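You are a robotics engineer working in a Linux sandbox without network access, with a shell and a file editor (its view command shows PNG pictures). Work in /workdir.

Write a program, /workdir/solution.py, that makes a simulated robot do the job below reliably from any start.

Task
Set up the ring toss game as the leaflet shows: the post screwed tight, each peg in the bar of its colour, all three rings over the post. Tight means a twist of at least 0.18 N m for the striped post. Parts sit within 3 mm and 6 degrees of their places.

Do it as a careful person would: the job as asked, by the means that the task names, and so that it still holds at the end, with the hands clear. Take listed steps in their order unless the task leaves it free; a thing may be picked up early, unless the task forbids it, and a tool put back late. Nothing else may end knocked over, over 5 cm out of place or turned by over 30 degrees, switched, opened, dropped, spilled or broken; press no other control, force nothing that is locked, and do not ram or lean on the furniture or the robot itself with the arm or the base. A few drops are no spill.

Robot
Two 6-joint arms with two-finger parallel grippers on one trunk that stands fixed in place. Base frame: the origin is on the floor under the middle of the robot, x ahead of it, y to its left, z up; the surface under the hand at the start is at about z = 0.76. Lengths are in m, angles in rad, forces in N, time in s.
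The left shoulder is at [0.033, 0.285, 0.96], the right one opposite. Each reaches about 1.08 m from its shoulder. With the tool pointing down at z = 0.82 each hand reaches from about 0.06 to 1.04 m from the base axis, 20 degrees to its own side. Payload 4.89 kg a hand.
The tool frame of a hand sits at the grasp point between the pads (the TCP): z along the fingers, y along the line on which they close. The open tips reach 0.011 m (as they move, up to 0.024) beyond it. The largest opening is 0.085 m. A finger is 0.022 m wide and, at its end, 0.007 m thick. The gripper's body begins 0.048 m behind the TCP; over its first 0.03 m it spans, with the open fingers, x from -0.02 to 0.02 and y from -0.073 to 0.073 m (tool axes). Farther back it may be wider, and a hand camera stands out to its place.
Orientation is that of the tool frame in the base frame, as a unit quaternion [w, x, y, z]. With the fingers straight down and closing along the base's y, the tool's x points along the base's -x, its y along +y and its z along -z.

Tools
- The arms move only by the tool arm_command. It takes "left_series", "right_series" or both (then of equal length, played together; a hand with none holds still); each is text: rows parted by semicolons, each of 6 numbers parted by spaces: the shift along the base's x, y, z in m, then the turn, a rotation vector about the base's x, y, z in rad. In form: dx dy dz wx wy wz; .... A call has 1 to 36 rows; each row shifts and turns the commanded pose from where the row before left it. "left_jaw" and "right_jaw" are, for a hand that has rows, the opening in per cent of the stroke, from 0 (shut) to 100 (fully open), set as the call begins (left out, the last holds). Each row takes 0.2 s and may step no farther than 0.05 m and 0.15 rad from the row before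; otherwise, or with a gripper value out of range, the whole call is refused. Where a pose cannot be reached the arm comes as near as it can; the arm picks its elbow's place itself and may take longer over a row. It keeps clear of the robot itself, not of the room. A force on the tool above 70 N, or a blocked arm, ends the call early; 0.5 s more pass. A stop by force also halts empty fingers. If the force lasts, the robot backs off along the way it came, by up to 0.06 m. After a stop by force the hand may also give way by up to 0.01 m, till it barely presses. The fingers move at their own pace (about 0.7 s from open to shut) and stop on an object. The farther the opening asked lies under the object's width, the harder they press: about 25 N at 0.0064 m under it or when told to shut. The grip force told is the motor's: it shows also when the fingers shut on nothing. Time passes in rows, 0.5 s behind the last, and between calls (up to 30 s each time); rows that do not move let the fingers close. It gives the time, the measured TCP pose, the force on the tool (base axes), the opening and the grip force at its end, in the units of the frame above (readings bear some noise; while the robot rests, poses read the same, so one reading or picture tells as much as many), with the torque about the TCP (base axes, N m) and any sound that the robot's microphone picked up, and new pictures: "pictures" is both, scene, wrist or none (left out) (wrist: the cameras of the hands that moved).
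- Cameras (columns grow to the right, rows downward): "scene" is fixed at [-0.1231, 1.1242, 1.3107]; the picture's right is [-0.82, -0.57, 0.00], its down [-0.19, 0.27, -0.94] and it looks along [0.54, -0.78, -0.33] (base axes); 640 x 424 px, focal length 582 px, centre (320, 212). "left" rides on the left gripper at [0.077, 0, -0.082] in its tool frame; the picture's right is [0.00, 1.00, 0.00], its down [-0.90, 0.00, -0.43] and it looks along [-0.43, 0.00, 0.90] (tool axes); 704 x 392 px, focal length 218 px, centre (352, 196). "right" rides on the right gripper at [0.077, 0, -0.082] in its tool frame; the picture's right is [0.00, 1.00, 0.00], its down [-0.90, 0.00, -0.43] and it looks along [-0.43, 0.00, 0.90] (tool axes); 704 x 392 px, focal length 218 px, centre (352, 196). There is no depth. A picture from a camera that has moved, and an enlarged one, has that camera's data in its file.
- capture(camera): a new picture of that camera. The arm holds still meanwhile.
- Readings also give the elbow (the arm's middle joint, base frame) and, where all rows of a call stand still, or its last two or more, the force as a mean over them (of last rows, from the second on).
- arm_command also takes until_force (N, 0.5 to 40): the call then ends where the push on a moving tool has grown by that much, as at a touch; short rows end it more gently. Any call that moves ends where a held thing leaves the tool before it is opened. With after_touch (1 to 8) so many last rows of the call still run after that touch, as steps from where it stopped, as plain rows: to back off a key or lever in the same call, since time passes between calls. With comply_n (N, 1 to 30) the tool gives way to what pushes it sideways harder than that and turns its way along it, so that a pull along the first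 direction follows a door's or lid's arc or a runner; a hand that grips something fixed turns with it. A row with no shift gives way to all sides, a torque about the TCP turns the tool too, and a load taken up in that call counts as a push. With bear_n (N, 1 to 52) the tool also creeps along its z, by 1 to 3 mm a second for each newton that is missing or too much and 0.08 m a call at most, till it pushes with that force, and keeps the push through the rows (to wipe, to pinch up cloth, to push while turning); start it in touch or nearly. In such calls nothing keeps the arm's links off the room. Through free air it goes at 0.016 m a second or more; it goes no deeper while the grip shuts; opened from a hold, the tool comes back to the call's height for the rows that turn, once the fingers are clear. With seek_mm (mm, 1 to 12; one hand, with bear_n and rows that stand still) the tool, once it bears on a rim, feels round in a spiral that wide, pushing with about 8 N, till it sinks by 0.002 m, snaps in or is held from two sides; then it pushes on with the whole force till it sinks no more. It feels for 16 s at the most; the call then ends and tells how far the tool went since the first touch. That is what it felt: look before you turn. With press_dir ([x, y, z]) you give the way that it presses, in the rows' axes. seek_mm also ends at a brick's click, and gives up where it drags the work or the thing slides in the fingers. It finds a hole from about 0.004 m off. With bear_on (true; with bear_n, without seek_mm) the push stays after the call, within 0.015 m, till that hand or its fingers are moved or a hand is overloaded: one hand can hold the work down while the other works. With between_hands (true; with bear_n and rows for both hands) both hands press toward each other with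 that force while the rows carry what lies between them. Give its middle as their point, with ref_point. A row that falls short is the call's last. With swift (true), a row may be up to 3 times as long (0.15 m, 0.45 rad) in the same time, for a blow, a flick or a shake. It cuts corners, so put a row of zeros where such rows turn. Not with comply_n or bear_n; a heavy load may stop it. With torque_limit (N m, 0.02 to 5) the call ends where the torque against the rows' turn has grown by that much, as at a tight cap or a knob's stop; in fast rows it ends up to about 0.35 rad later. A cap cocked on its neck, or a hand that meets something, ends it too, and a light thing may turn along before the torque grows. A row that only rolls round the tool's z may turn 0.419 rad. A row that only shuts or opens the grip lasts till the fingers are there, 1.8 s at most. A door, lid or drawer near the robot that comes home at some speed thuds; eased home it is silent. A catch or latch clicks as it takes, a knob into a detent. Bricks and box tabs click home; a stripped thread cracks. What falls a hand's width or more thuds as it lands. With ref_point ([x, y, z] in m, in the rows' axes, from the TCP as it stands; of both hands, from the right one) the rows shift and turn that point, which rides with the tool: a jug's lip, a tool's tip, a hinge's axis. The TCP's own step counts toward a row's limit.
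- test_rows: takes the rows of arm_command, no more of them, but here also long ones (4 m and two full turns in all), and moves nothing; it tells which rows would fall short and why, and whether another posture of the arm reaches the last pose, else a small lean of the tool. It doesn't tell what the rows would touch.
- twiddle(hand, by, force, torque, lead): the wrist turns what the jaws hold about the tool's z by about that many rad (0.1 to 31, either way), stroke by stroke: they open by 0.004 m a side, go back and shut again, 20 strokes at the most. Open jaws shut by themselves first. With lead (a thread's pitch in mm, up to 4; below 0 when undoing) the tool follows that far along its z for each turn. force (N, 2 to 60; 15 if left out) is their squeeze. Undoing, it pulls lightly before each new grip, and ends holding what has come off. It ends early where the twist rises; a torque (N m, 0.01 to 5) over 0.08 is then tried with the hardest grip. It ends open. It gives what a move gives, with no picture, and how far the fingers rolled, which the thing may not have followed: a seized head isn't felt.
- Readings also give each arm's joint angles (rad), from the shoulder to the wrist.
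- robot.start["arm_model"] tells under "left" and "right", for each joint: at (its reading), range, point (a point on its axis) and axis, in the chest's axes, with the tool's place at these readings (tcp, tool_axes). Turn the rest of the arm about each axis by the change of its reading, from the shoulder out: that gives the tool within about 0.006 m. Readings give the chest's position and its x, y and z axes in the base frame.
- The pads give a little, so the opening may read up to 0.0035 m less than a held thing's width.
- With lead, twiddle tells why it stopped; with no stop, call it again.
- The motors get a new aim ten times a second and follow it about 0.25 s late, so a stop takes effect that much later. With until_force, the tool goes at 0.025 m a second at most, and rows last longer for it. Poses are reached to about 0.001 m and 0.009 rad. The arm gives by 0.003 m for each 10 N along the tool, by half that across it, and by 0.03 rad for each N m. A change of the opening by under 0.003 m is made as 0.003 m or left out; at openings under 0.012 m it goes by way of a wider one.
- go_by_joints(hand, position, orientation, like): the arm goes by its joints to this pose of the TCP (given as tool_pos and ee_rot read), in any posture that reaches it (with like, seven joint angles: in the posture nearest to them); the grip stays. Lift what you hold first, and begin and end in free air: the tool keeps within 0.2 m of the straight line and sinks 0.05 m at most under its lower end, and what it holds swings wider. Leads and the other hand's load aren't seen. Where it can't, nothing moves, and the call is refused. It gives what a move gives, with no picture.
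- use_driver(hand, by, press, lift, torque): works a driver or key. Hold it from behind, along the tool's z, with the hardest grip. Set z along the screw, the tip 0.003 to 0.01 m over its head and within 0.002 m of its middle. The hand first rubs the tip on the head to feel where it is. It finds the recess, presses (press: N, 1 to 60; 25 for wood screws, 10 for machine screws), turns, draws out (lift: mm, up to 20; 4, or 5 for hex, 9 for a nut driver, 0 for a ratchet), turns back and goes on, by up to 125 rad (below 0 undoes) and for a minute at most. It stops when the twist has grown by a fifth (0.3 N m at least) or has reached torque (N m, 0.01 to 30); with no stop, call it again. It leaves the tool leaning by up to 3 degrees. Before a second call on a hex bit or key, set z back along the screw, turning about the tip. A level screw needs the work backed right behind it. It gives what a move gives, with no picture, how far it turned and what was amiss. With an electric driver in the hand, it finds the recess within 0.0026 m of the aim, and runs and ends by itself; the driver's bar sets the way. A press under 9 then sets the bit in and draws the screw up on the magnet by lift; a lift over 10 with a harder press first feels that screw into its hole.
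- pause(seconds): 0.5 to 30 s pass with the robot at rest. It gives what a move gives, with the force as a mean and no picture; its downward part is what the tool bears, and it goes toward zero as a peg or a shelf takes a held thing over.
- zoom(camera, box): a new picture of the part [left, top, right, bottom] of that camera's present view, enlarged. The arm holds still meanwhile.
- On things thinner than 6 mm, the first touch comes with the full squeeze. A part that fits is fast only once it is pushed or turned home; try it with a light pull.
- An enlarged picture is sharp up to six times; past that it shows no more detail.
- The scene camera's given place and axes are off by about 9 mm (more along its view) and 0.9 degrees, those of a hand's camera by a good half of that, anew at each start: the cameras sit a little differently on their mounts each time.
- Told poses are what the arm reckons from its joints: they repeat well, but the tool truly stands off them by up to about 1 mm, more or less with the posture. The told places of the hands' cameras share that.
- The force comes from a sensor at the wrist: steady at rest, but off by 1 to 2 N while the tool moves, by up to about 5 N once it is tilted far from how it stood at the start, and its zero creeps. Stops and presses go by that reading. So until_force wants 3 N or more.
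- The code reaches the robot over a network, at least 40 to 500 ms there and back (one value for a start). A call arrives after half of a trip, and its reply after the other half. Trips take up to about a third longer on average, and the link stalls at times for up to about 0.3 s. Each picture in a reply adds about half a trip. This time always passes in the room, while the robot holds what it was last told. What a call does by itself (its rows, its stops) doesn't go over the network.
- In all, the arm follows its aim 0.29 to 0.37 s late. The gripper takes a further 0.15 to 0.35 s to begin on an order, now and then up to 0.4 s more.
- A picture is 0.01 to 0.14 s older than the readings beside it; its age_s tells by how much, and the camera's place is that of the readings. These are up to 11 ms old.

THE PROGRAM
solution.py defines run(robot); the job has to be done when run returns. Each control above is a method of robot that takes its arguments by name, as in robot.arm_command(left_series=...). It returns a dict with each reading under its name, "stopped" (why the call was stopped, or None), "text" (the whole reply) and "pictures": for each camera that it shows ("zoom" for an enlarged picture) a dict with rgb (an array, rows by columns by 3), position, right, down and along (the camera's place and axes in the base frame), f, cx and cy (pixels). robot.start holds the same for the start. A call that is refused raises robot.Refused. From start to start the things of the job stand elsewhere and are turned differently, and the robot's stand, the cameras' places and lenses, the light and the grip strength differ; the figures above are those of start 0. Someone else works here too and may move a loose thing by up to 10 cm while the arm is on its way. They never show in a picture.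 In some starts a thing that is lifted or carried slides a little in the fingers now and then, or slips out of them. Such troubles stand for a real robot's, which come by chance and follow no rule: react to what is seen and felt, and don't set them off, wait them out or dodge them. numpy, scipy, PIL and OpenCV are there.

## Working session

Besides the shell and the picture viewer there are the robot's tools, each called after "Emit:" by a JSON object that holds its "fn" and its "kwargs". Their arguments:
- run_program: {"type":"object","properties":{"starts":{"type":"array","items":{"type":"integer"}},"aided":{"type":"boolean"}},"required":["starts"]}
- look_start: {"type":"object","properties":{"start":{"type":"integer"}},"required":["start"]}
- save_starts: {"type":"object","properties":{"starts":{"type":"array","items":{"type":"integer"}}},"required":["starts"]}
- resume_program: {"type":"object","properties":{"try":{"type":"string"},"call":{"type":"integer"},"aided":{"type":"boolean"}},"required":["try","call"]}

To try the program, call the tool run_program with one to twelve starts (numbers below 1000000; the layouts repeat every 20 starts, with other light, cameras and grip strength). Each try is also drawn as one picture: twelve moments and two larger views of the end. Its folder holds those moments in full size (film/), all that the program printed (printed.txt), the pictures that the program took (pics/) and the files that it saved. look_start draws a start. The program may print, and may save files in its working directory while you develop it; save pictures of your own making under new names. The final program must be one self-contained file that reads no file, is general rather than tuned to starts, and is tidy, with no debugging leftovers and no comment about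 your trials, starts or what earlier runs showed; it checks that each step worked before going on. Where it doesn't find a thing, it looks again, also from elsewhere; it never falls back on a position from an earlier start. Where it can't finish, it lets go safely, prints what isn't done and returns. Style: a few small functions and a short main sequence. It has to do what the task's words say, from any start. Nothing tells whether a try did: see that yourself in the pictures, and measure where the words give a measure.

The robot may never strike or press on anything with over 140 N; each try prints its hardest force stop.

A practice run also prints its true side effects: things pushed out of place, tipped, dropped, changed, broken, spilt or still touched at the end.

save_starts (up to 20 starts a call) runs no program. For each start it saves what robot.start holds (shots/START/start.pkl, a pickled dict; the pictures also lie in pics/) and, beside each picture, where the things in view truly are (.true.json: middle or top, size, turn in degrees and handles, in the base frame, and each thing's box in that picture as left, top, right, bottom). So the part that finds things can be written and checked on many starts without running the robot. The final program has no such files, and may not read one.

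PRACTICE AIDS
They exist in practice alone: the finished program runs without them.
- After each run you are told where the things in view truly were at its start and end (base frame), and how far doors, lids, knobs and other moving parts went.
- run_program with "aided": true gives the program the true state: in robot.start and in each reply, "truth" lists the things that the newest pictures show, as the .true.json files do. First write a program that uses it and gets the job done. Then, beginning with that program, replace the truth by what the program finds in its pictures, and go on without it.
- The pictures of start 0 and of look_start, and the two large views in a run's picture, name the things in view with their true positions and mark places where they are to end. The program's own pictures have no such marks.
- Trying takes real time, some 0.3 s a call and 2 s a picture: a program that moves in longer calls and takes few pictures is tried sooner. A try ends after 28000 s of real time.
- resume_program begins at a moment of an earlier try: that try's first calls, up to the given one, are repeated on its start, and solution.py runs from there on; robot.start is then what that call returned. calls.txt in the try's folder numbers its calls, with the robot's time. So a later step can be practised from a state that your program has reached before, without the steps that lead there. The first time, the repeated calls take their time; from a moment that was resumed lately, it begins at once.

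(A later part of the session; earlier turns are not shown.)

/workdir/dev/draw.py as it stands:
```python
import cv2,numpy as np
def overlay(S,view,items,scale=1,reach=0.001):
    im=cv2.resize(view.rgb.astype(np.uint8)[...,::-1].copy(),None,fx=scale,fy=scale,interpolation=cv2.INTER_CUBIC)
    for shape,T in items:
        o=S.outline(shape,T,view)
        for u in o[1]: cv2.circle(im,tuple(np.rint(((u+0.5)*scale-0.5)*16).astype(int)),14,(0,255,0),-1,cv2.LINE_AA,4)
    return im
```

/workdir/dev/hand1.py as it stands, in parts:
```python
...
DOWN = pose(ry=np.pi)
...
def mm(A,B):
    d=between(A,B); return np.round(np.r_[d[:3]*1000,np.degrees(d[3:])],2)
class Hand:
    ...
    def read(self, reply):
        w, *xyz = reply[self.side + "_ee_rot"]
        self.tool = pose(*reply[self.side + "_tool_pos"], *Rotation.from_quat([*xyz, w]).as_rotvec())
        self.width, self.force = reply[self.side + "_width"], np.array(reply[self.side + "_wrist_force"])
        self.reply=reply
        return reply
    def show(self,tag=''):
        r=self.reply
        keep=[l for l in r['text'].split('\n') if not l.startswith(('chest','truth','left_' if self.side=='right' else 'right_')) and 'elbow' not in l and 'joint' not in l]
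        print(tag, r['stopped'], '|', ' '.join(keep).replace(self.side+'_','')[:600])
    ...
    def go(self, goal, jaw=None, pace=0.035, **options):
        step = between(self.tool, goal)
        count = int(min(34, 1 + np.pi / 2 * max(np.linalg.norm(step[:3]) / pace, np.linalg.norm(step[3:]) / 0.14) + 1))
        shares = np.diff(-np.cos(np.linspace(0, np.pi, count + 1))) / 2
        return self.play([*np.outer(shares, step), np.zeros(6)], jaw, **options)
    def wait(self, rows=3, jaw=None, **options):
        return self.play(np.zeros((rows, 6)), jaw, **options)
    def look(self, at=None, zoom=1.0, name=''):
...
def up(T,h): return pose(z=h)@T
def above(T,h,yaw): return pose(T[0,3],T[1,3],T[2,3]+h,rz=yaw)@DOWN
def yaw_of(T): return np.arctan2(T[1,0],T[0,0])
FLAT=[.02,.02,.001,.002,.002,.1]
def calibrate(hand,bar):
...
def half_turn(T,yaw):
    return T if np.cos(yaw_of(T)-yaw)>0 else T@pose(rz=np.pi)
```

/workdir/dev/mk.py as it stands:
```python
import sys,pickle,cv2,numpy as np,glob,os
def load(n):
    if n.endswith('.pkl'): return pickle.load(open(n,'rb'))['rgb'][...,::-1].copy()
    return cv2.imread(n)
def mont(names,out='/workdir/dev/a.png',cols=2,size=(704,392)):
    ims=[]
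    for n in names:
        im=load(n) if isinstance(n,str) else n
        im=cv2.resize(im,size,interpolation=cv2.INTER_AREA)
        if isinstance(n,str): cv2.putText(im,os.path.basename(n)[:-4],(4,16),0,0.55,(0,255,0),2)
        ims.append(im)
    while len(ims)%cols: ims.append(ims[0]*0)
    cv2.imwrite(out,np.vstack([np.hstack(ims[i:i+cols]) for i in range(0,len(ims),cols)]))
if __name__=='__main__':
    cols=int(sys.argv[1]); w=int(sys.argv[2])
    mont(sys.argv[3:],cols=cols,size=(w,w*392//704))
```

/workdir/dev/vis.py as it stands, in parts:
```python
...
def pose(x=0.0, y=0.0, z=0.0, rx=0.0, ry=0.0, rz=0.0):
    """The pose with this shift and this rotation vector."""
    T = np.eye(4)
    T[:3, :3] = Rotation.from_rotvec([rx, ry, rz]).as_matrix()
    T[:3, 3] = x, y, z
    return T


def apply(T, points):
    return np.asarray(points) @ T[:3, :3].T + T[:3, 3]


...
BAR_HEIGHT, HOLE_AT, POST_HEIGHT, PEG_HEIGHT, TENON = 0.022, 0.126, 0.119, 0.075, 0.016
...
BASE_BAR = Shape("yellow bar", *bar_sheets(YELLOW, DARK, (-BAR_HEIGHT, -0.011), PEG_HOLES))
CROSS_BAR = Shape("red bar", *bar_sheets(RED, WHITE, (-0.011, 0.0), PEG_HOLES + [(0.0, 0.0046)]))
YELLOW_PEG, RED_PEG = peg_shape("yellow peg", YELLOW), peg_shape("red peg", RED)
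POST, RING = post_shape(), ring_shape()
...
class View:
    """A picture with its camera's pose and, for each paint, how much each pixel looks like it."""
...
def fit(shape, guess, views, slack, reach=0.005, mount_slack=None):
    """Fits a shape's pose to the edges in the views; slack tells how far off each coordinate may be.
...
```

View /workdir/dev/a.png

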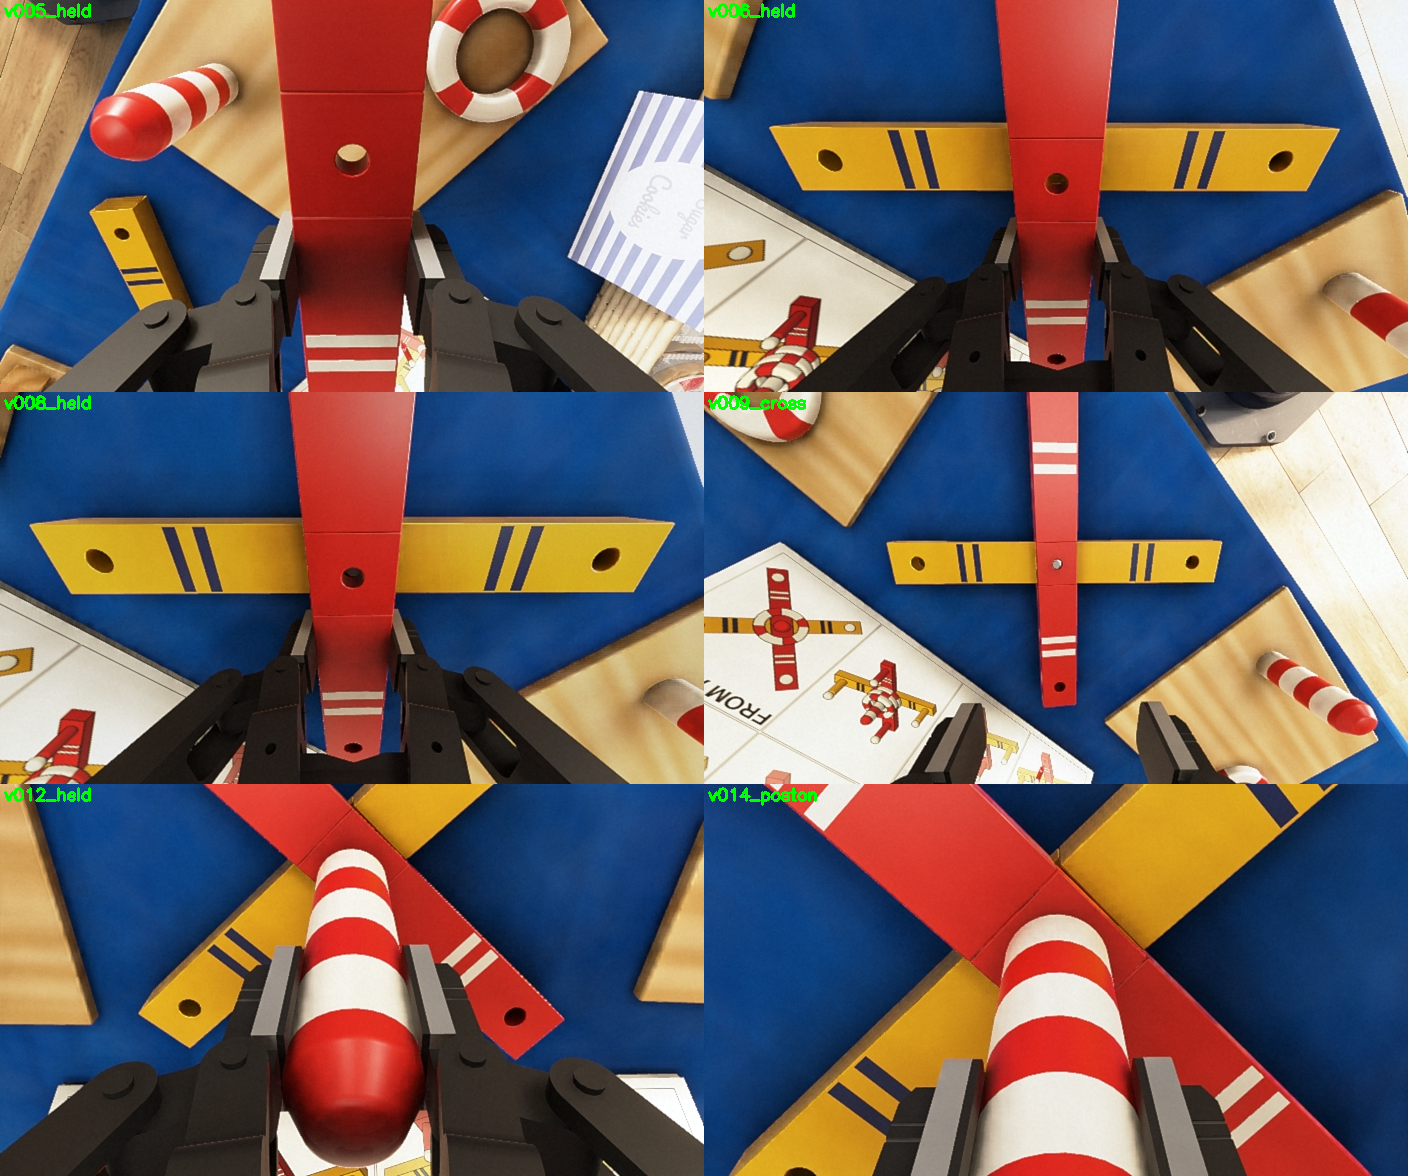

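```bash
cd /workdir; sed -n 20,32p runs/004_start2/calls.txt; cat dev/vis.py dev/hand1.py > solution.py; cat >> solution.py <<'E'
def run(robot):
    L=Hand(robot,'left'); L.show('start')
    for k in range(3):
        L.wait(3,bear_n=15,seek_mm=3); L.show('seek')
        if L.tool[2,3]<0.786: break
    L.look()
E
cat > dev/t2.py <<'E'
import sys,pickle,glob; sys.path.insert(0,'/workdir/dev')
import vis as S, numpy as np, cv2
from vis import *
from draw import *; from mk import mont
exec(open('/workdir/dev/hand1.py').read())
def V(n):
    p=pickle.load(open(glob.glob('/workdir/runs/004_start2/v%03d*'%n)[0],'rb')); return View(p,p['mount']),p
base=pose(0.7099,-0.0839,0.782,rz=-0.8019); goal=half_turn(base@pose(rz=np.pi/2),0)
ims=[]
for n in (6,7,8):
    v,p=V(n); G=p['tool']@np.linalg.inv(pose(0.036,0,0.002)@DOWN)
    B,s,_=fit(BASE_BAR,base,[v],FLAT,0.004); goal=half_turn(B@pose(rz=np.pi/2),0)
    for sl in ([.005]*3+[.05]*3,[.002,.002,.001]+[.003]*3):
        T,s,_=fit(CROSS_BAR,G,[v],sl,0.004)
        print(n,mm(np.eye(4),np.linalg.inv(goal)@T),mm(np.eye(4),np.linalg.inv(G)@T),s)
    im=overlay(S,v,[(CROSS_BAR,T),(BASE_BAR,B)],2.5); ims.append(im[:,630:1130])
cv2.imwrite('/workdir/dev/a.png',np.hstack(ims))
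E
python3 dev/t2.py
```

```text
20 44.3 s zoom
21 45.9 s arm_command
22 48.3 s arm_command
23 50.7 s arm_command
24 50.9 s capture
25 54.0 s arm_command
26 57.0 s arm_command
27 57.2 s zoom
28 61.0 s arm_command
29 61.3 s zoom
30 63.3 s arm_command
31 66.3 s arm_command
32 68.7 s arm_command
6 [-0.99 -0.31 36.05 -0.19  0.8   0.29] [-1.46 -0.05  0.62 -0.27  0.33  0.05] 0.8487394957983193
6 [-0.76 -0.32 35.49  0.08  0.51  0.27] [-1.23 -0.05  0.07 -0.    0.04  0.02] 0.8487394957983193
7 [ 0.44 -0.08 28.57 -0.49 -0.56 -0.14] [-1.36 -0.14 -0.94 -0.71 -0.47  0.18] 0.8571428571428571
7 [ 0.11  0.03 29.4   0.21 -0.1  -0.31] [-1.69 -0.02 -0.11 -0.01 -0.01  0.01] 0.8387096774193549
8 [ 0.14 -0.22 22.55 -0.56  2.69  0.05] [-1.02  0.12  1.22 -0.58  1.81  0.19] 0.8907563025210085
8 [ 0.95 -0.15 20.22  0.01  0.94 -0.11] [-0.18  0.2  -1.09 -0.    0.07  0.03] 0.6942148760330579
```

View /workdir/dev/a.png

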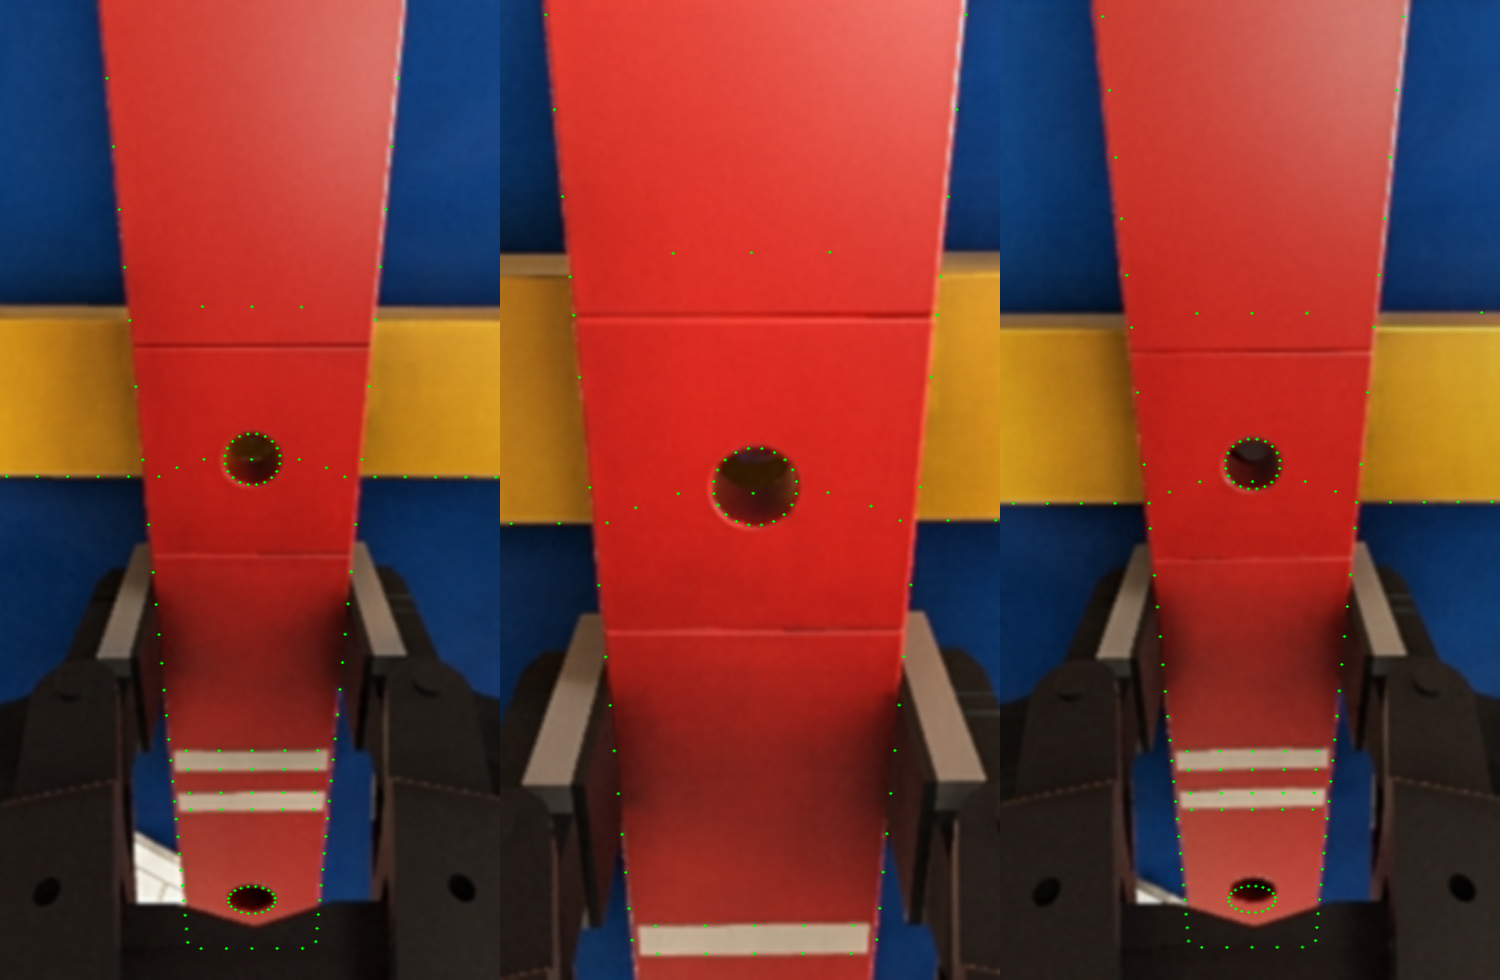

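Emit:
{"fn": "resume_program", "kwargs": {"try": "004_start2", "call": 22}}

```text
start 2: the program ran to its end; ended at 59 s after 3 calls; force stops 0; side effects: toss cross is still touched; picture: runs/005_start2/film.png
truly, at the start (base frame, m): yellow base bar middle [0.71, -0.083, 0.777], turned -91.0 degrees; red cross bar middle [0.695, 0.231, 0.78], turned -51.0 degrees; red peg middle [0.614, -0.273, 0.818], turned -91.0 degrees; yellow peg middle [0.612, -0.339, 0.818], turned -91.0 degrees; yellow peg middle [0.611, -0.405, 0.818], turned -91.0 degrees; red peg middle [0.609, -0.471, 0.818], turned -91.0 degrees; lifebuoy ring middle [0.763, 0.302, 0.777], turned -93.0 degrees; lifebuoy ring middle [0.763, -0.339, 0.777], turned 69.0 degrees; lifebuoy ring middle [0.763, -0.485, 0.777], turned -179.0 degrees; striped post middle [0.625, 0.165, 0.828], turned -93.0 degrees; peg board middle [0.697, -0.374, 0.774], turned -91.0 degrees; striped menu card middle [0.927, -0.504, 0.799], turned -121.0 degrees; bar board middle [0.695, 0.231, 0.771], turned -93.0 degrees; wrapped lifebuoy biscuit middle [0.944, -0.637, 0.831], turned -119.0 degrees; wrapped whale biscuit middle [1.004, -0.535, 0.831], turned -119.0 degrees; wrapped lifebuoy biscuit middle [0.945, -0.636, 0.813], turned -122.0 degrees
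truly, at the end (base frame, m): yellow base bar middle [0.706, -0.083, 0.777], turned -91.0 degrees; red cross bar middle [0.706, -0.084, 0.771], turned 44.0 degrees; red peg middle [0.614, -0.273, 0.818], turned -91.0 degrees; yellow peg middle [0.612, -0.339, 0.818], turned -91.0 degrees; yellow peg middle [0.611, -0.405, 0.818], turned -91.0 degrees; red peg middle [0.609, -0.471, 0.818], turned -91.0 degrees; lifebuoy ring middle [0.763, 0.302, 0.777], turned -93.0 degrees; lifebuoy ring middle [0.763, -0.339, 0.777], turned 69.0 degrees; lifebuoy ring middle [0.763, -0.485, 0.777], turned -179.0 degrees; striped post middle [0.625, 0.165, 0.828], turned -93.0 degrees; ring toss leaflet middle [0.97, -0.07, 0.893], turned -90.0 degrees; bar board middle [0.695, 0.231, 0.771], turned -93.0 degrees; peg board middle [0.697, -0.374, 0.774], turned -91.0 degrees; striped menu card middle [0.944, 0.306, 0.802], turned -55.0 degrees
long as the tool got | time: 48.3 tool_pos: [0.7367, -0.0579, 0.8056] ee_rot: [-0.007, -0.373, 0.928, 0.003] wrist_force: [0.1, 1.1, 1.5] torque: [-0.07, 0.0, 0.01] width: 0.0359 gripper_force: 39.0 stopped in row 8 (left hand): the force on the tool changed by as much as was asked; the commanded pose now lies on the row's line, as far along as the tool got
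STOP stopped in row 3 (left hand): it sank and bears again, or is held from two sides; the commanded pose is now the measured one | time: 54.2 tool_pos: [0.7339, -0.0591, 0.7936] ee_rot: [-0.009, -0.373, 0.928, -0.006] wrist_force: [-0.5, 0.8, 1.2] mean force: [-0.27, 1.67, 6.72] torque: [-0.13, 0.0, 0.0] width: 0.0359 gripper_force: 38.6 the left tool went since the first touch: [-0.0031, -0.001, -0.0119] stopped in row 3 (left hand): it sank and bears again, or is held from two sides; the commanded pose is now the measured one
seek stopped in row 3 (left hand): it sank and bears again, or is held from two sides; the commanded pose is now the measured one | time: 54.2 tool_pos: [0.7339, -0.0591, 0.7936] ee_rot: [-0.009, -0.373, 0.928, -0.006] wrist_force: [-0.5, 0.8, 1.2] mean force: [-0.27, 1.67, 6.72] torque: [-0.13, 0.0, 0.0] width: 0.0359 gripper_force: 38.6 the left tool went since the first touch: [-0.0031, -0.001, -0.0119] stopped in row 3 (left hand): it sank and bears again, or is held from two sides; the commanded pose is now the measured one
STOP stopped in row 3 (left hand): it sank and bears again, or is held from two sides; the commanded pose is now the measured one | time: 58.9 tool_pos: [0.7328, -0.0573, 0.7838] ee_rot: [-0.002, -0.372, 0.928, 0.0] wrist_force: [-0.1, 1.0, 2.2] mean force: [-0.41, 2.05, 6.12] torque: [-0.07, -0.07, -0.01] width: 0.0359 gripper_force: 38.1 the left tool went since the first touch: [-0.001, 0.0016, -0.0098] stopped in row 3 (left hand): it sank and bears again, or is held from two sides; the commanded pose is now the measured one
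seek stopped in row 3 (left hand): it sank and bears again, or is held from two sides; the commanded pose is now the measured one | time: 58.9 tool_pos: [0.7328, -0.0573, 0.7838] ee_rot: [-0.002, -0.372, 0.928, 0.0] wrist_force: [-0.1, 1.0, 2.2] mean force: [-0.41, 2.05, 6.12] torque: [-0.07, -0.07, -0.01] width: 0.0359 gripper_force: 38.1 the left tool went since the first touch: [-0.001, 0.0016, -0.0098] stopped in row 3 (left hand): it sank and bears again, or is held from two sides; the commanded pose is now the measured one
```

```bash
cd /workdir; tail -4 runs/005_start2/calls.txt; cat dev/vis.py dev/hand1.py > solution.py; cat >> solution.py <<'E'
def run(robot):
    L,R=Hand(robot,'left'),Hand(robot,'right')
    L.mount=pose(-0.0002,0.0044,0.0026,-0.0065,0.0029,0.0014)
    base=pose(0.706,-0.0835,0.782,rz=-0.8019); post=pose(0.6246,0.1642,0.769)
    L.wait(4,jaw=0.06); L.go(up(L.tool,0.2))
    L.go(above(post,0.2,0),jaw=0.06)
    base=calibrate(R,base)
    # right hand steadies
    arm=base@pose(rz=np.pi/2)
    arm=half_turn(arm,0.8)   # x away from the right hand
    grip=arm@pose(-0.125,0,0.001)@pose(ry=-0.45)@DOWN
    R.go(up(grip,0.1),jaw=0.06); R.go(grip,until_force=8); R.show('R down'); R.wait(5,jaw=0); R.show('R grip')
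    L.go(above(post,0.14,0)); L.go(above(post,0.09,0),until_force=8); L.wait(5,jaw=0); L.show('grip')
    held=np.linalg.inv(L.tool)@post
    def inhand(shape,zoom,at):
        G=L.tool@held; v=L.look(apply(G,at),zoom,'held'); T,s,_=fit(shape,G,[v],[.005]*3+[.05]*3,0.005); print('held',mm(G,T),s); return np.linalg.inv(L.tool)@T,v
    L.go(up(L.tool,0.04)); 
    goal=pose(*base[:3,3],rz=yaw_of(L.tool@held))
    L.go(up(goal,0.025)@np.linalg.inv(held))
    held,v=inhand(POST,1,[0,0,0.07]); print(held)
    T,s,_=fit(BASE_BAR,base,[v],FLAT,0.004); print('base',mm(base,T),s); base=T
    goal=pose(*base[:3,3],rz=yaw_of(L.tool@held))
    L.go(up(goal,0.02)@np.linalg.inv(held)); print('end',(goal@np.linalg.inv(held))[:3,3])
    L.go(goal@np.linalg.inv(held),pace=0.004,until_force=5); L.show('post down')
    L.wait(3,bear_n=10,seek_mm=2); L.show('seek')
    L.look(apply(goal,[0,0,0.02]),3,'poston')
    for k in range(4):
        r=L.read(robot.twiddle(hand='left',by=20,force=20,torque=0.26,lead=1.25)); L.show('twiddle'); R.read(r); R.show('  R')
        L.look(None,1,'tw')
        print([t for t in robot.capture(camera='scene')['truth'] if 'post' in t['name'] or 'bar' in t['name'][-3:]])
        if r['stopped']: break
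E
```

```text
22 48.3 s arm_command
23 54.2 s arm_command
24 58.9 s arm_command
25 59.1 s capture
```

Emit:
{"fn": "resume_program", "kwargs": {"try": "005_start2", "call": 24, "aided": true}}

```text
start 2: the program ran to its end; ended at 302 s after 31 calls; force stops 0; side effects: toss cross is still touched; picture: runs/006_start2/film.png
truly, at the start (base frame, m): yellow base bar middle [0.71, -0.083, 0.777], turned -91.0 degrees; red cross bar middle [0.695, 0.231, 0.78], turned -51.0 degrees; red peg middle [0.614, -0.273, 0.818], turned -91.0 degrees; yellow peg middle [0.612, -0.339, 0.818], turned -91.0 degrees; yellow peg middle [0.611, -0.405, 0.818], turned -91.0 degrees; red peg middle [0.609, -0.471, 0.818], turned -91.0 degrees; lifebuoy ring middle [0.763, 0.302, 0.777], turned -93.0 degrees; lifebuoy ring middle [0.763, -0.339, 0.777], turned 69.0 degrees; lifebuoy ring middle [0.763, -0.485, 0.777], turned -179.0 degrees; striped post middle [0.625, 0.165, 0.828], turned -93.0 degrees; peg board middle [0.697, -0.374, 0.774], turned -91.0 degrees; striped menu card middle [0.927, -0.504, 0.799], turned -121.0 degrees; bar board middle [0.695, 0.231, 0.771], turned -93.0 degrees; wrapped lifebuoy biscuit middle [0.944, -0.637, 0.831], turned -119.0 degrees; wrapped whale biscuit middle [1.004, -0.535, 0.831], turned -119.0 degrees; wrapped lifebuoy biscuit middle [0.945, -0.636, 0.813], turned -122.0 degrees
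truly, at the end (base frame, m): yellow base bar middle [0.706, -0.083, 0.778], turned -92.0 degrees; red cross bar middle [0.706, -0.083, 0.771], turned 44.0 degrees; red peg middle [0.614, -0.273, 0.818], turned -91.0 degrees; yellow peg middle [0.612, -0.339, 0.818], turned -91.0 degrees; yellow peg middle [0.611, -0.405, 0.818], turned -91.0 degrees; red peg middle [0.609, -0.471, 0.818], turned -91.0 degrees; lifebuoy ring middle [0.763, 0.302, 0.777], turned -93.0 degrees; lifebuoy ring middle [0.763, -0.339, 0.777], turned 69.0 degrees; lifebuoy ring middle [0.763, -0.485, 0.777], turned -179.0 degrees; striped post middle [0.706, -0.083, 0.841], turned -145.0 degrees; peg board middle [0.697, -0.374, 0.774], turned -91.0 degrees; ring toss leaflet middle [0.97, -0.07, 0.893], turned -90.0 degrees; bar board middle [0.695, 0.231, 0.771], turned -93.0 degrees
.083, 0.777], 'size': [0.238, 0.238, 0.035], 'yaw': -92.0, 'tilt': 0, 'foot_top_z': [0.76, 0.795]}, {'name': 'red cross bar', 'centre': [0.706, -0.083, 0.771], 'size': [0.3, 0.036, 0.022], 'yaw': 44.0, 'tilt': 0, 'foot_top_z': [0.76, 0.782]}, {'name': 'striped post', 'centre': [0.706, -0.083, 0.845], 'size': [0.029, 0.029, 0.119], 'yaw': -93.0, 'tilt': 0, 'foot_top_z': [0.786, 0.905]}]
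twiddle None | time: 264.6 tool_pos: [0.7062, -0.0825, 0.8751] ee_rot: [-0.001, 1.0, 0.007, -0.001] wrist_force: [0.7, 1.0, 0.1] mean force: [0.6, 0.73, -0.13] torque: [-0.13, 0.1, 0.01] width: 0.0424 gripper_force: 0.0 fingers rolled: 15.708 strokes: 6
  R None | time: 264.6 tool_pos: [0.6147, -0.1714, 0.7857] ee_rot: [0.208, -0.365, 0.903, 0.085] wrist_force: [1.5, -0.9, 1.1] mean force: [1.44, -0.56, 1.33] torque: [0.12, 0.23, 0.12] width: 0.0359 gripper_force: 38.8 fingers rolled: 15.708 strokes: 6
[{'name': 'yellow base bar', 'centre': [0.706, -0.083, 0.777], 'size': [0.238, 0.238, 0.035], 'yaw': -92.0, 'tilt': 0, 'foot_top_z': [0.76, 0.795]}, {'name': 'red cross bar', 'centre': [0.706, -0.083, 0.771], 'size': [0.3, 0.036, 0.022], 'yaw': 44.0, 'tilt': 0, 'foot_top_z': [0.76, 0.782]}, {'name': 'striped post', 'centre': [0.706, -0.083, 0.842], 'size': [0.029, 0.029, 0.119], 'yaw': 87.0, 'tilt': 0, 'foot_top_z': [0.782, 0.901]}]
twiddle the twist at the wrist rose to the torque asked for | time: 301.0 tool_pos: [0.7061, -0.0827, 0.8747] ee_rot: [0.005, 0.413, 0.911, -0.002] wrist_force: [-0.1, 0.5, 0.2] mean force: [-0.08, 0.38, 0.27] torque: [-0.05, -0.01, 0.01] width: 0.0424 gripper_force: 0.0 fingers rolled: 3.526 strokes: 4 stopped: the twist at the wrist rose to the torque asked for
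  R the twist at the wrist rose to the torque asked for | time: 301.0 tool_pos: [0.6147, -0.1716, 0.7857] ee_rot: [0.208, -0.366, 0.903, 0.085] wrist_force: [1.7, -1.4, 1.0] mean force: [1.63, -1.44, 0.96] torque: [0.05, 0.25, 0.14] width: 0.0359 gripper_force: 38.4 fingers rolled: 3.526 strokes: 4 stopped: the twist at the wrist rose to the torque asked for
[{'name': 'yellow base bar', 'centre': [0.706, -0.083, 0.778], 'size': [0.238, 0.238, 0.035], 'yaw': -92.0, 'tilt': 0, 'foot_top_z': [0.76, 0.795]}, {'name': 'red cross bar', 'centre': [0.706, -0.083, 0.771], 'size': [0.3, 0.036, 0.022], 'yaw': 44.0, 'tilt': 0, 'foot_top_z': [0.76, 0.782]}, {'name': 'striped post', 'centre': [0.706, -0.083, 0.841], 'size': [0.029, 0.029, 0.119], 'yaw': -145.0, 'tilt': 0, 'foot_top_z': [0.782, 0.901]}]
```

```bash
cd /workdir/runs/006_start2; grep -v '^\[{' printed.txt | cut -c1-430 | head -24; python3 ../../dev/mk.py 2 640 film/06* film/09*  film/11* v005*
```

```text
cal right [ 0.7045 -0.0846  0.7812  0.     -0.0001 -0.805 ] 0.9172413793103448 [ 0.0035 -0.0028 -0.0122  0.0014 -0.0036 -0.003 ]
R down None | time: 93.9 tool_pos: [0.6144, -0.1714, 0.7821] ee_rot: [0.208, -0.365, 0.903, 0.086] wrist_force: [1.3, -1.2, 0.9] torque: [0.11, 0.22, 0.13] width: 0.0603 gripper_force: 0.0
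R grip None | time: 96.4 tool_pos: [0.6144, -0.1721, 0.7859] ee_rot: [0.209, -0.366, 0.903, 0.086] wrist_force: [-1.5, -3.2, 10.3] mean force: [-1.05, -2.79, 8.25] torque: [0.07, 0.31, 0.1] width: 0.0359 gripper_force: 38.8
grip None | time: 104.0 tool_pos: [0.6255, 0.1643, 0.8595] ee_rot: [0.001, 0.0, 1.0, 0.001] wrist_force: [0.0, 0.4, 0.5] mean force: [0.25, 0.29, 0.69] torque: [-0.03, -0.03, 0.01] width: 0.0289 gripper_force: 38.5
held [ 0.63  0.16  0.15 -0.02  0.2   0.06] 0.704225352112676
[[-1.      0.0011 -0.0055  0.0004]
 [ 0.0011  1.      0.0024 -0.0001]
 [ 0.0055  0.0024 -1.      0.0904]
 [ 0.      0.      0.      1.    ]]
base [ 1.79  1.15  0.68 -0.   -0.    0.39] 0.7727272727272727
end [ 0.7063 -0.0835  0.8723]
STOP stopped in row 9 (left hand): the force on the tool changed by as much as was asked; the commanded pose now lies on the row's line, as far along as the tool got | time: 113.5 tool_pos: [0.7062, -0.0828, 0.8798] ee_rot: [0.003, 0.0, 1.0, -0.001] wrist_force: [0.6, 0.5, 0.5] torque: [-0.01, 0.07, 0.01] width: 0.0289 gripper_force: 38.6 stopped in row 9 (left hand): the force on the tool changed by as much as was asked; the 
post down stopped in row 9 (left hand): the force on the tool changed by as much as was asked; the commanded pose now lies on the row's line, as far along as the tool got | time: 113.5 tool_pos: [0.7062, -0.0828, 0.8798] ee_rot: [0.003, 0.0, 1.0, -0.001] wrist_force: [0.6, 0.5, 0.5] torque: [-0.01, 0.07, 0.01] width: 0.0289 gripper_force: 38.6 stopped in row 9 (left hand): the force on the tool changed by as much as was asked;
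seek None | time: 131.0 tool_pos: [0.7078, -0.0838, 0.8798] ee_rot: [0.004, 0.007, 1.0, 0.0] wrist_force: [-4.3, 4.3, 8.4] mean force: [-0.65, 1.12, 7.6] torque: [-0.11, 0.02, 0.03] width: 0.0289 gripper_force: 38.7 the left tool went since the first touch: [0.001, -0.0006, 0.0]
twiddle None | time: 198.5 tool_pos: [0.706, -0.0829, 0.8772] ee_rot: [0.0, 1.0, 0.006, -0.001] wrist_force: [0.0, 1.1, 0.6] mean force: [0.05, 0.88, 0.28] torque: [-0.13, -0.01, 0.01] width: 0.0424 gripper_force: 0.2 fingers rolled: 18.85 strokes: 7
  R None | time: 198.5 tool_pos: [0.6146, -0.1715, 0.7857] ee_rot: [0.208, -0.365, 0.903, 0.085] wrist_force: [0.9, -0.5, 1.0] mean force: [1.16, -0.55, 1.31] torque: [0.03, 0.19, 0.06] width: 0.0359 gripper_force: 38.3 fingers rolled: 18.85 strokes: 7
twiddle None | time: 264.6 tool_pos: [0.7062, -0.0825, 0.8751] ee_rot: [-0.001, 1.0, 0.007, -0.001] wrist_force: [0.7, 1.0, 0.1] mean force: [0.6, 0.73, -0.13] torque: [-0.13, 0.1, 0.01] width: 0.0424 gripper_force: 0.0 fingers rolled: 15.708 strokes: 6
  R None | time: 264.6 tool_pos: [0.6147, -0.1714, 0.7857] ee_rot: [0.208, -0.365, 0.903, 0.085] wrist_force: [1.5, -0.9, 1.1] mean force: [1.44, -0.56, 1.33] torque: [0.12, 0.23, 0.12] width: 0.0359 gripper_force: 38.8 fingers rolled: 15.708 strokes: 6
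twiddle the twist at the wrist rose to the torque asked for | time: 301.0 tool_pos: [0.7061, -0.0827, 0.8747] ee_rot: [0.005, 0.413, 0.911, -0.002] wrist_force: [-0.1, 0.5, 0.2] mean force: [-0.08, 0.38, 0.27] torque: [-0.05, -0.01, 0.01] width: 0.0424 gripper_force: 0.0 fingers rolled: 3.526 strokes: 4 stopped: the twist at the wrist rose to the torque asked for
  R the twist at the wrist rose to the torque asked for | time: 301.0 tool_pos: [0.6147, -0.1716, 0.7857] ee_rot: [0.208, -0.366, 0.903, 0.085] wrist_force: [1.7, -1.4, 1.0] mean force: [1.63, -1.44, 0.96] torque: [0.05, 0.25, 0.14] width: 0.0359 gripper_force: 38.4 fingers rolled: 3.526 strokes: 4 stopped: the twist at the wrist rose to the torque asked for
```

View /workdir/dev/a.png

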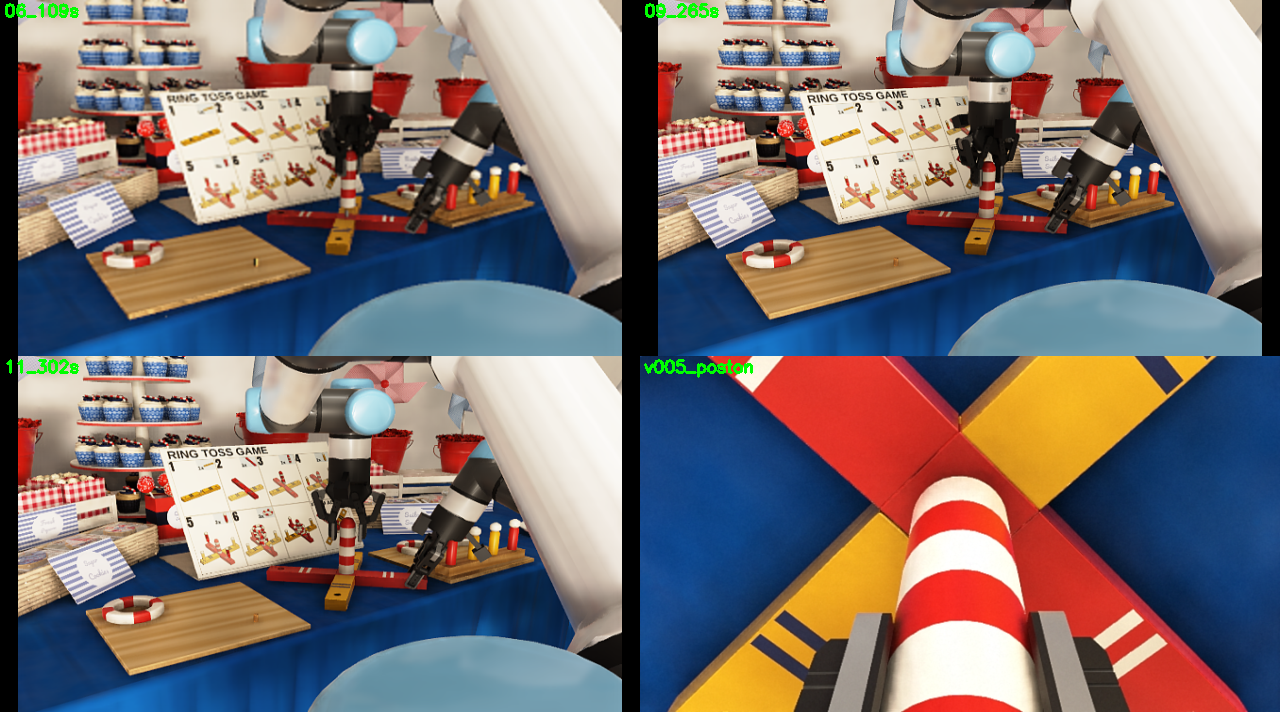

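```bash
cd /workdir; tail -4 runs/006_start2/calls.txt; cat dev/vis.py dev/hand1.py > solution.py; cat >> solution.py <<'E'
def run(robot):
    L,R=Hand(robot,'left'),Hand(robot,'right')
    L.mount=pose(-0.0002,0.0044,0.0026,-0.0065,0.0029,0.0014); R.mount=pose(0.0035,-0.0028,-0.0122,0.0014,-0.0036,-0.003)
    base=pose(0.7045,-0.0846,0.7815,rz=-0.81)
    L.go(up(L.tool,0.1)); L.go(pose(0.55,0.35,1.05,rz=1.5)@DOWN); L.go(pose(0.55,0.35,1.05)@DOWN)
    R.wait(4,jaw=0.06); R.go(up(R.tool,0.2))
    red=base@pose(rz=np.pi/2)
    for shape,bar,barshape,peg,x in ((YELLOW_PEG,base,BASE_BAR,pose(0.612,-0.339,0.789),1),(YELLOW_PEG,base,BASE_BAR,pose(0.611,-0.405,0.789),-1),(RED_PEG,red,CROSS_BAR,pose(0.614,-0.273,0.789),1),(RED_PEG,red,CROSS_BAR,pose(0.609,-0.471,0.789),-1)):
        R.go(above(peg,0.16,0.7),jaw=0.04)
        v=R.look(apply(peg,[0,0,0.04]),3,'peg'); T,s,_=fit(shape,peg,[v],FLAT,0.006); print('peg',mm(peg,T),s); peg=T
        R.go(above(peg,0.1,0.7)); R.go(above(peg,0.04,0.7),until_force=8); R.wait(5,jaw=0); R.show('grip')
        held=np.linalg.inv(R.tool)@peg
        def inhand(shape,zoom,at):
            G=R.tool@held; v=R.look(apply(G,at),zoom,'held'); T,s,_=fit(shape,G,[v],[.005]*3+[.05]*3,0.005); print('held',mm(G,T),s); return np.linalg.inv(R.tool)@T,v
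        R.go(up(R.tool,0.15))
        hole=apply(bar,[x*HOLE_AT,0,0])
        goal=pose(*hole,rz=yaw_of(R.tool@held)-0.7)
        side=pose(0,-0.05*np.sign(hole[1]-base[1,3]),0.03)
        R.go(up(side@goal,0.13)@np.linalg.inv(held)); R.go(side@goal@np.linalg.inv(held))
        held,v=inhand(shape,2,[0,0,0.02])
        R.go(up(goal,0.03)@np.linalg.inv(held))
        held,v=inhand(shape,2,[0,0,0.0])
        T,s,_=fit(barshape,bar,[v],FLAT,0.004); h2=apply(T,[x*HOLE_AT,0,0]); print('bar',mm(bar,T),s,(h2-hole)*1000)
        goal=pose(*h2,rz=yaw_of(R.tool@held))
        R.go(up(goal,0.02)@np.linalg.inv(held)); end=goal@np.linalg.inv(held); print('end',end[:3,3])
        R.go(up(end,-0.003),pace=0.004,until_force=6); R.show('peg down')
        if R.tool[2,3]-end[2,3]>0.01: R.wait(3,bear_n=12,seek_mm=2); R.show('seek')
        R.wait(10,bear_n=25); R.show('push')
        R.look(apply(goal,[0,0,0.02]),2,'in')
        R.wait(4,jaw=0.04); R.go(up(R.tool,0.15))
E
```

```text
52 265.2 s capture
53 301.0 s twiddle
54 301.3 s capture
55 301.6 s capture
```

Emit:
{"fn": "resume_program", "kwargs": {"try": "006_start2", "call": 55}}

```text
start 2: the program ran to its end; ended at 484 s after 76 calls; force stops 0; side effects: none; picture: runs/007_start2/film.png
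truly, at the start (base frame, m): yellow base bar middle [0.71, -0.083, 0.777], turned -91.0 degrees; red cross bar middle [0.695, 0.231, 0.78], turned -51.0 degrees; red peg middle [0.614, -0.273, 0.818], turned -91.0 degrees; yellow peg middle [0.612, -0.339, 0.818], turned -91.0 degrees; yellow peg middle [0.611, -0.405, 0.818], turned -91.0 degrees; red peg middle [0.609, -0.471, 0.818], turned -91.0 degrees; lifebuoy ring middle [0.763, 0.302, 0.777], turned -93.0 degrees; lifebuoy ring middle [0.763, -0.339, 0.777], turned 69.0 degrees; lifebuoy ring middle [0.763, -0.485, 0.777], turned -179.0 degrees; striped post middle [0.625, 0.165, 0.828], turned -93.0 degrees; peg board middle [0.697, -0.374, 0.774], turned -91.0 degrees; striped menu card middle [0.927, -0.504, 0.799], turned -121.0 degrees; bar board middle [0.695, 0.231, 0.771], turned -93.0 degrees; wrapped lifebuoy biscuit middle [0.944, -0.637, 0.831], turned -119.0 degrees; wrapped whale biscuit middle [1.004, -0.535, 0.831], turned -119.0 degrees; wrapped lifebuoy biscuit middle [0.945, -0.636, 0.813], turned -122.0 degrees
truly, at the end (base frame, m): yellow base bar middle [0.708, -0.084, 0.778], turned -91.0 degrees; red cross bar middle [0.708, -0.084, 0.771], turned 45.0 degrees; red peg middle [0.797, 0.006, 0.811], turned -130.0 degrees; yellow peg middle [0.796, -0.174, 0.812], turned -130.0 degrees; yellow peg middle [0.62, 0.007, 0.812], turned -130.0 degrees; red peg middle [0.619, -0.173, 0.811], turned -131.0 degrees; lifebuoy ring middle [0.763, 0.302, 0.777], turned -93.0 degrees; lifebuoy ring middle [0.763, -0.339, 0.777], turned 69.0 degrees; lifebuoy ring middle [0.763, -0.485, 0.777], turned -179.0 degrees; striped post middle [0.708, -0.084, 0.841], turned -143.0 degrees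; peg board middle [0.697, -0.374, 0.774], turned -91.0 degrees; bar board middle [0.695, 0.231, 0.771], turned -93.0 degrees; ring toss leaflet middle [0.97, -0.07, 0.893], turned -90.0 degrees
3] 0.6736842105263158
held [-1.81 -0.21  3.44  0.21 -0.56 -0.24] 0.8026315789473685
bar [ 0.8   0.76 -0.06 -0.    0.    0.08] 0.37623762376237624 [ 0.9162  0.6336 -0.0546]
end [ 0.6182 -0.1698  0.8169]
STOP stopped in row 4 (right hand): the force on the tool changed by as much as was asked; the commanded pose now lies on the row's line, as far along as the tool got | time: 469.1 tool_pos: [0.6176, -0.17, 0.8381] ee_rot: [-0.023, 0.002, 1.0, 0.0] wrist_force: [-1.4, 0.3, 2.5] torque: [-0.02, 0.01, 0.04] width: 0.02 gripper_force: 38.9 stopped in row 4 (right hand): the force on the tool changed by as much as was asked; the commanded pose now lies on the row's line, as far along as the tool got
peg down stopped in row 4 (right hand): the force on the tool changed by as much as was asked; the commanded pose now lies on the row's line, as far along as the tool got | time: 469.1 tool_pos: [0.6176, -0.17, 0.8381] ee_rot: [-0.023, 0.002, 1.0, 0.0] wrist_force: [-1.4, 0.3, 2.5] torque: [-0.02, 0.01, 0.04] width: 0.02 gripper_force: 38.9 stopped in row 4 (right hand): the force on the tool changed by as much as was asked; the commanded pose now lies on the row's line, as far along as the tool got
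STOP stopped in row 3 (right hand): it sank and bears again, or is held from two sides; the commanded pose is now the measured one | time: 475.2 tool_pos: [0.6181, -0.1727, 0.823] ee_rot: [-0.01, 0.003, 1.0, 0.001] wrist_force: [-0.8, -0.2, 1.9] mean force: [-2.41, -0.44, 7.99] torque: [-0.03, -0.04, 0.03] width: 0.02 gripper_force: 39.0 the right tool went since the first touch: [0.0003, -0.0026, -0.0151] stopped in row 3 (right hand): it sank and bears again, or is held from two sides; the commanded pose is now the measured one
seek stopped in row 3 (right hand): it sank and bears again, or is held from two sides; the commanded pose is now the measured one | time: 475.2 tool_pos: [0.6181, -0.1727, 0.823] ee_rot: [-0.01, 0.003, 1.0, 0.001] wrist_force: [-0.8, -0.2, 1.9] mean force: [-2.41, -0.44, 7.99] torque: [-0.03, -0.04, 0.03] width: 0.02 gripper_force: 39.0 the right tool went since the first touch: [0.0003, -0.0026, -0.0151] stopped in row 3 (right hand): it sank and bears again, or is held from two sides; the commanded pose is now the measured one
push None | time: 478.0 tool_pos: [0.6184, -0.1725, 0.8227] ee_rot: [-0.007, 0.003, 1.0, 0.0] wrist_force: [-5.9, -1.8, 24.0] mean force: [-5.75, -1.89, 22.04] torque: [-0.09, 0.07, 0.03] width: 0.02 gripper_force: 38.6
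```

```bash
cd /workdir/runs/007_start2; sed -e 's/stopped in row [0-9]* (right hand)://; s/the commanded pose.*got//; s/ee_rot: [^]]*\]//; s/torque: [^]]*\]//' printed.txt | grep -v STOP | cut -c1-200 ; python3 ../../dev/mk.py 2 704 v001* v002* v003* v004* v010* v015*
```

```text
peg [-0.42 -0.4   0.7  -0.01  0.01 10.29] 0.6428571428571429
grip None | time: 331.8 tool_pos: [0.6113, -0.3396, 0.8303]  wrist_force: [0.1, 0.3, 0.8] mean force: [-0.08, -0.06, 0.87]  width: 0.02 gripper_force: 38.8
held [ 0.1  -1.03 -1.1  -0.18  0.83  0.02] 0.6938775510204082
held [ 2.93  0.25 -4.31  0.08 -1.01  0.09] 0.7058823529411765
bar [ 0.95  0.7  -0.23  0.01  0.01 -0.59] 0.8309859154929577 [-0.0041 -0.1917 -0.25  ]
end [ 0.7882 -0.1753  0.8273]
peg down  the force on the tool changed by as much as was asked; 
seek  it sank and bears again, or is held from two sides; the commanded pose is now the measured one | time: 352.1 tool_pos: [0.7899, -0.1762, 0.8232]  wrist_force: [0.0, 0.1, 1.5] mean force: [-1.14,
push None | time: 355.0 tool_pos: [0.7903, -0.1761, 0.823]  wrist_force: [-6.5, -1.6, 26.0] mean force: [-5.64, -1.39, 22.06]  width: 0.02 gripper_force: 38.6
peg [ -1.09  -0.77   0.8   -0.01   0.02 -10.24] 0.625
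grip None | time: 373.1 tool_pos: [0.6094, -0.4058, 0.8299]  wrist_force: [0.0, -0.3, 0.7] mean force: [0.0, -0.1, 0.68]  width: 0.02 gripper_force: 38.8
held [ 0.09 -0.32 -1.06 -0.66 -0.65 -0.05] 0.7319587628865979
held [ 2.65 -0.34 -3.98  0.55  0.16  0.13] 0.8292682926829268
bar [ 1.16  1.04 -0.09 -0.    0.   -0.59] 0.42990654205607476 [ 2.1075  1.9323 -0.0946]
end [0.6169 0.0095 0.8265]
peg down  the force on the tool changed by as much as was asked; 
seek  it sank and bears again, or is held from two sides; the commanded pose is now the measured one | time: 394.1 tool_pos: [0.6184, 0.0091, 0.8228]  wrist_force: [0.3, 0.1, 1.6] mean force: [-0.94, 
push None | time: 397.0 tool_pos: [0.6188, 0.0094, 0.8227]  wrist_force: [-4.9, -3.1, 24.0] mean force: [-4.76, -3.06, 21.87]  width: 0.02 gripper_force: 38.9
peg [-0.87 -0.45  0.9  -0.02  0.03 10.82] 0.6666666666666666
grip None | time: 414.7 tool_pos: [0.613, -0.2733, 0.8305]  wrist_force: [0.1, -0.2, 0.9] mean force: [-0.06, -0.12, 0.68]  width: 0.02 gripper_force: 39.1
held [-0.61 -0.78  0.39 -0.37 -1.67 -0.06] 0.71875
held [ 0.85  0.24 -1.86  0.02  0.13  0.03] 0.7875
bar [ 0.35  0.26 -0.19 -0.    0.01  0.04] 0.7941176470588235 [ 0.2818  0.3317 -0.2084]
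end [0.7968 0.0031 0.8233]
peg down  the force on the tool changed by as much as was asked; 
push None | time: 433.9 tool_pos: [0.7973, 0.0037, 0.8233]  wrist_force: [-5.8, -2.7, 24.0] mean force: [-5.57, -2.52, 21.42]  width: 0.02 gripper_force: 39.2
peg [-0.77 -0.64  0.84 -0.03  0.02  9.31] 0.6301369863013698
grip None | time: 454.0 tool_pos: [0.6078, -0.4715, 0.8299]  wrist_force: [0.2, 0.0, 0.8] mean force: [0.05, 0.12, 0.75]  width: 0.02 gripper_force: 39.0
held [-0.87 -0.75  1.1  -0.64 -1.95 -0.03] 0.6736842105263158
held [-1.81 -0.21  3.44  0.21 -0.56 -0.24] 0.8026315789473685
bar [ 0.8   0.76 -0.06 -0.    0.    0.08] 0.37623762376237624 [ 0.9162  0.6336 -0.0546]
end [ 0.6182 -0.1698  0.8169]
peg down  the force on the tool changed by as much as was asked; 
seek  it sank and bears again, or is held from two sides; the commanded pose is now the measured one | time: 475.2 tool_pos: [0.6181, -0.1727, 0.823]  wrist_force: [-0.8, -0.2, 1.9] mean force: [-2.41
push None | time: 478.0 tool_pos: [0.6184, -0.1725, 0.8227]  wrist_force: [-5.9, -1.8, 24.0] mean force: [-5.75, -1.89, 22.04]  width: 0.02 gripper_force: 38.6
```

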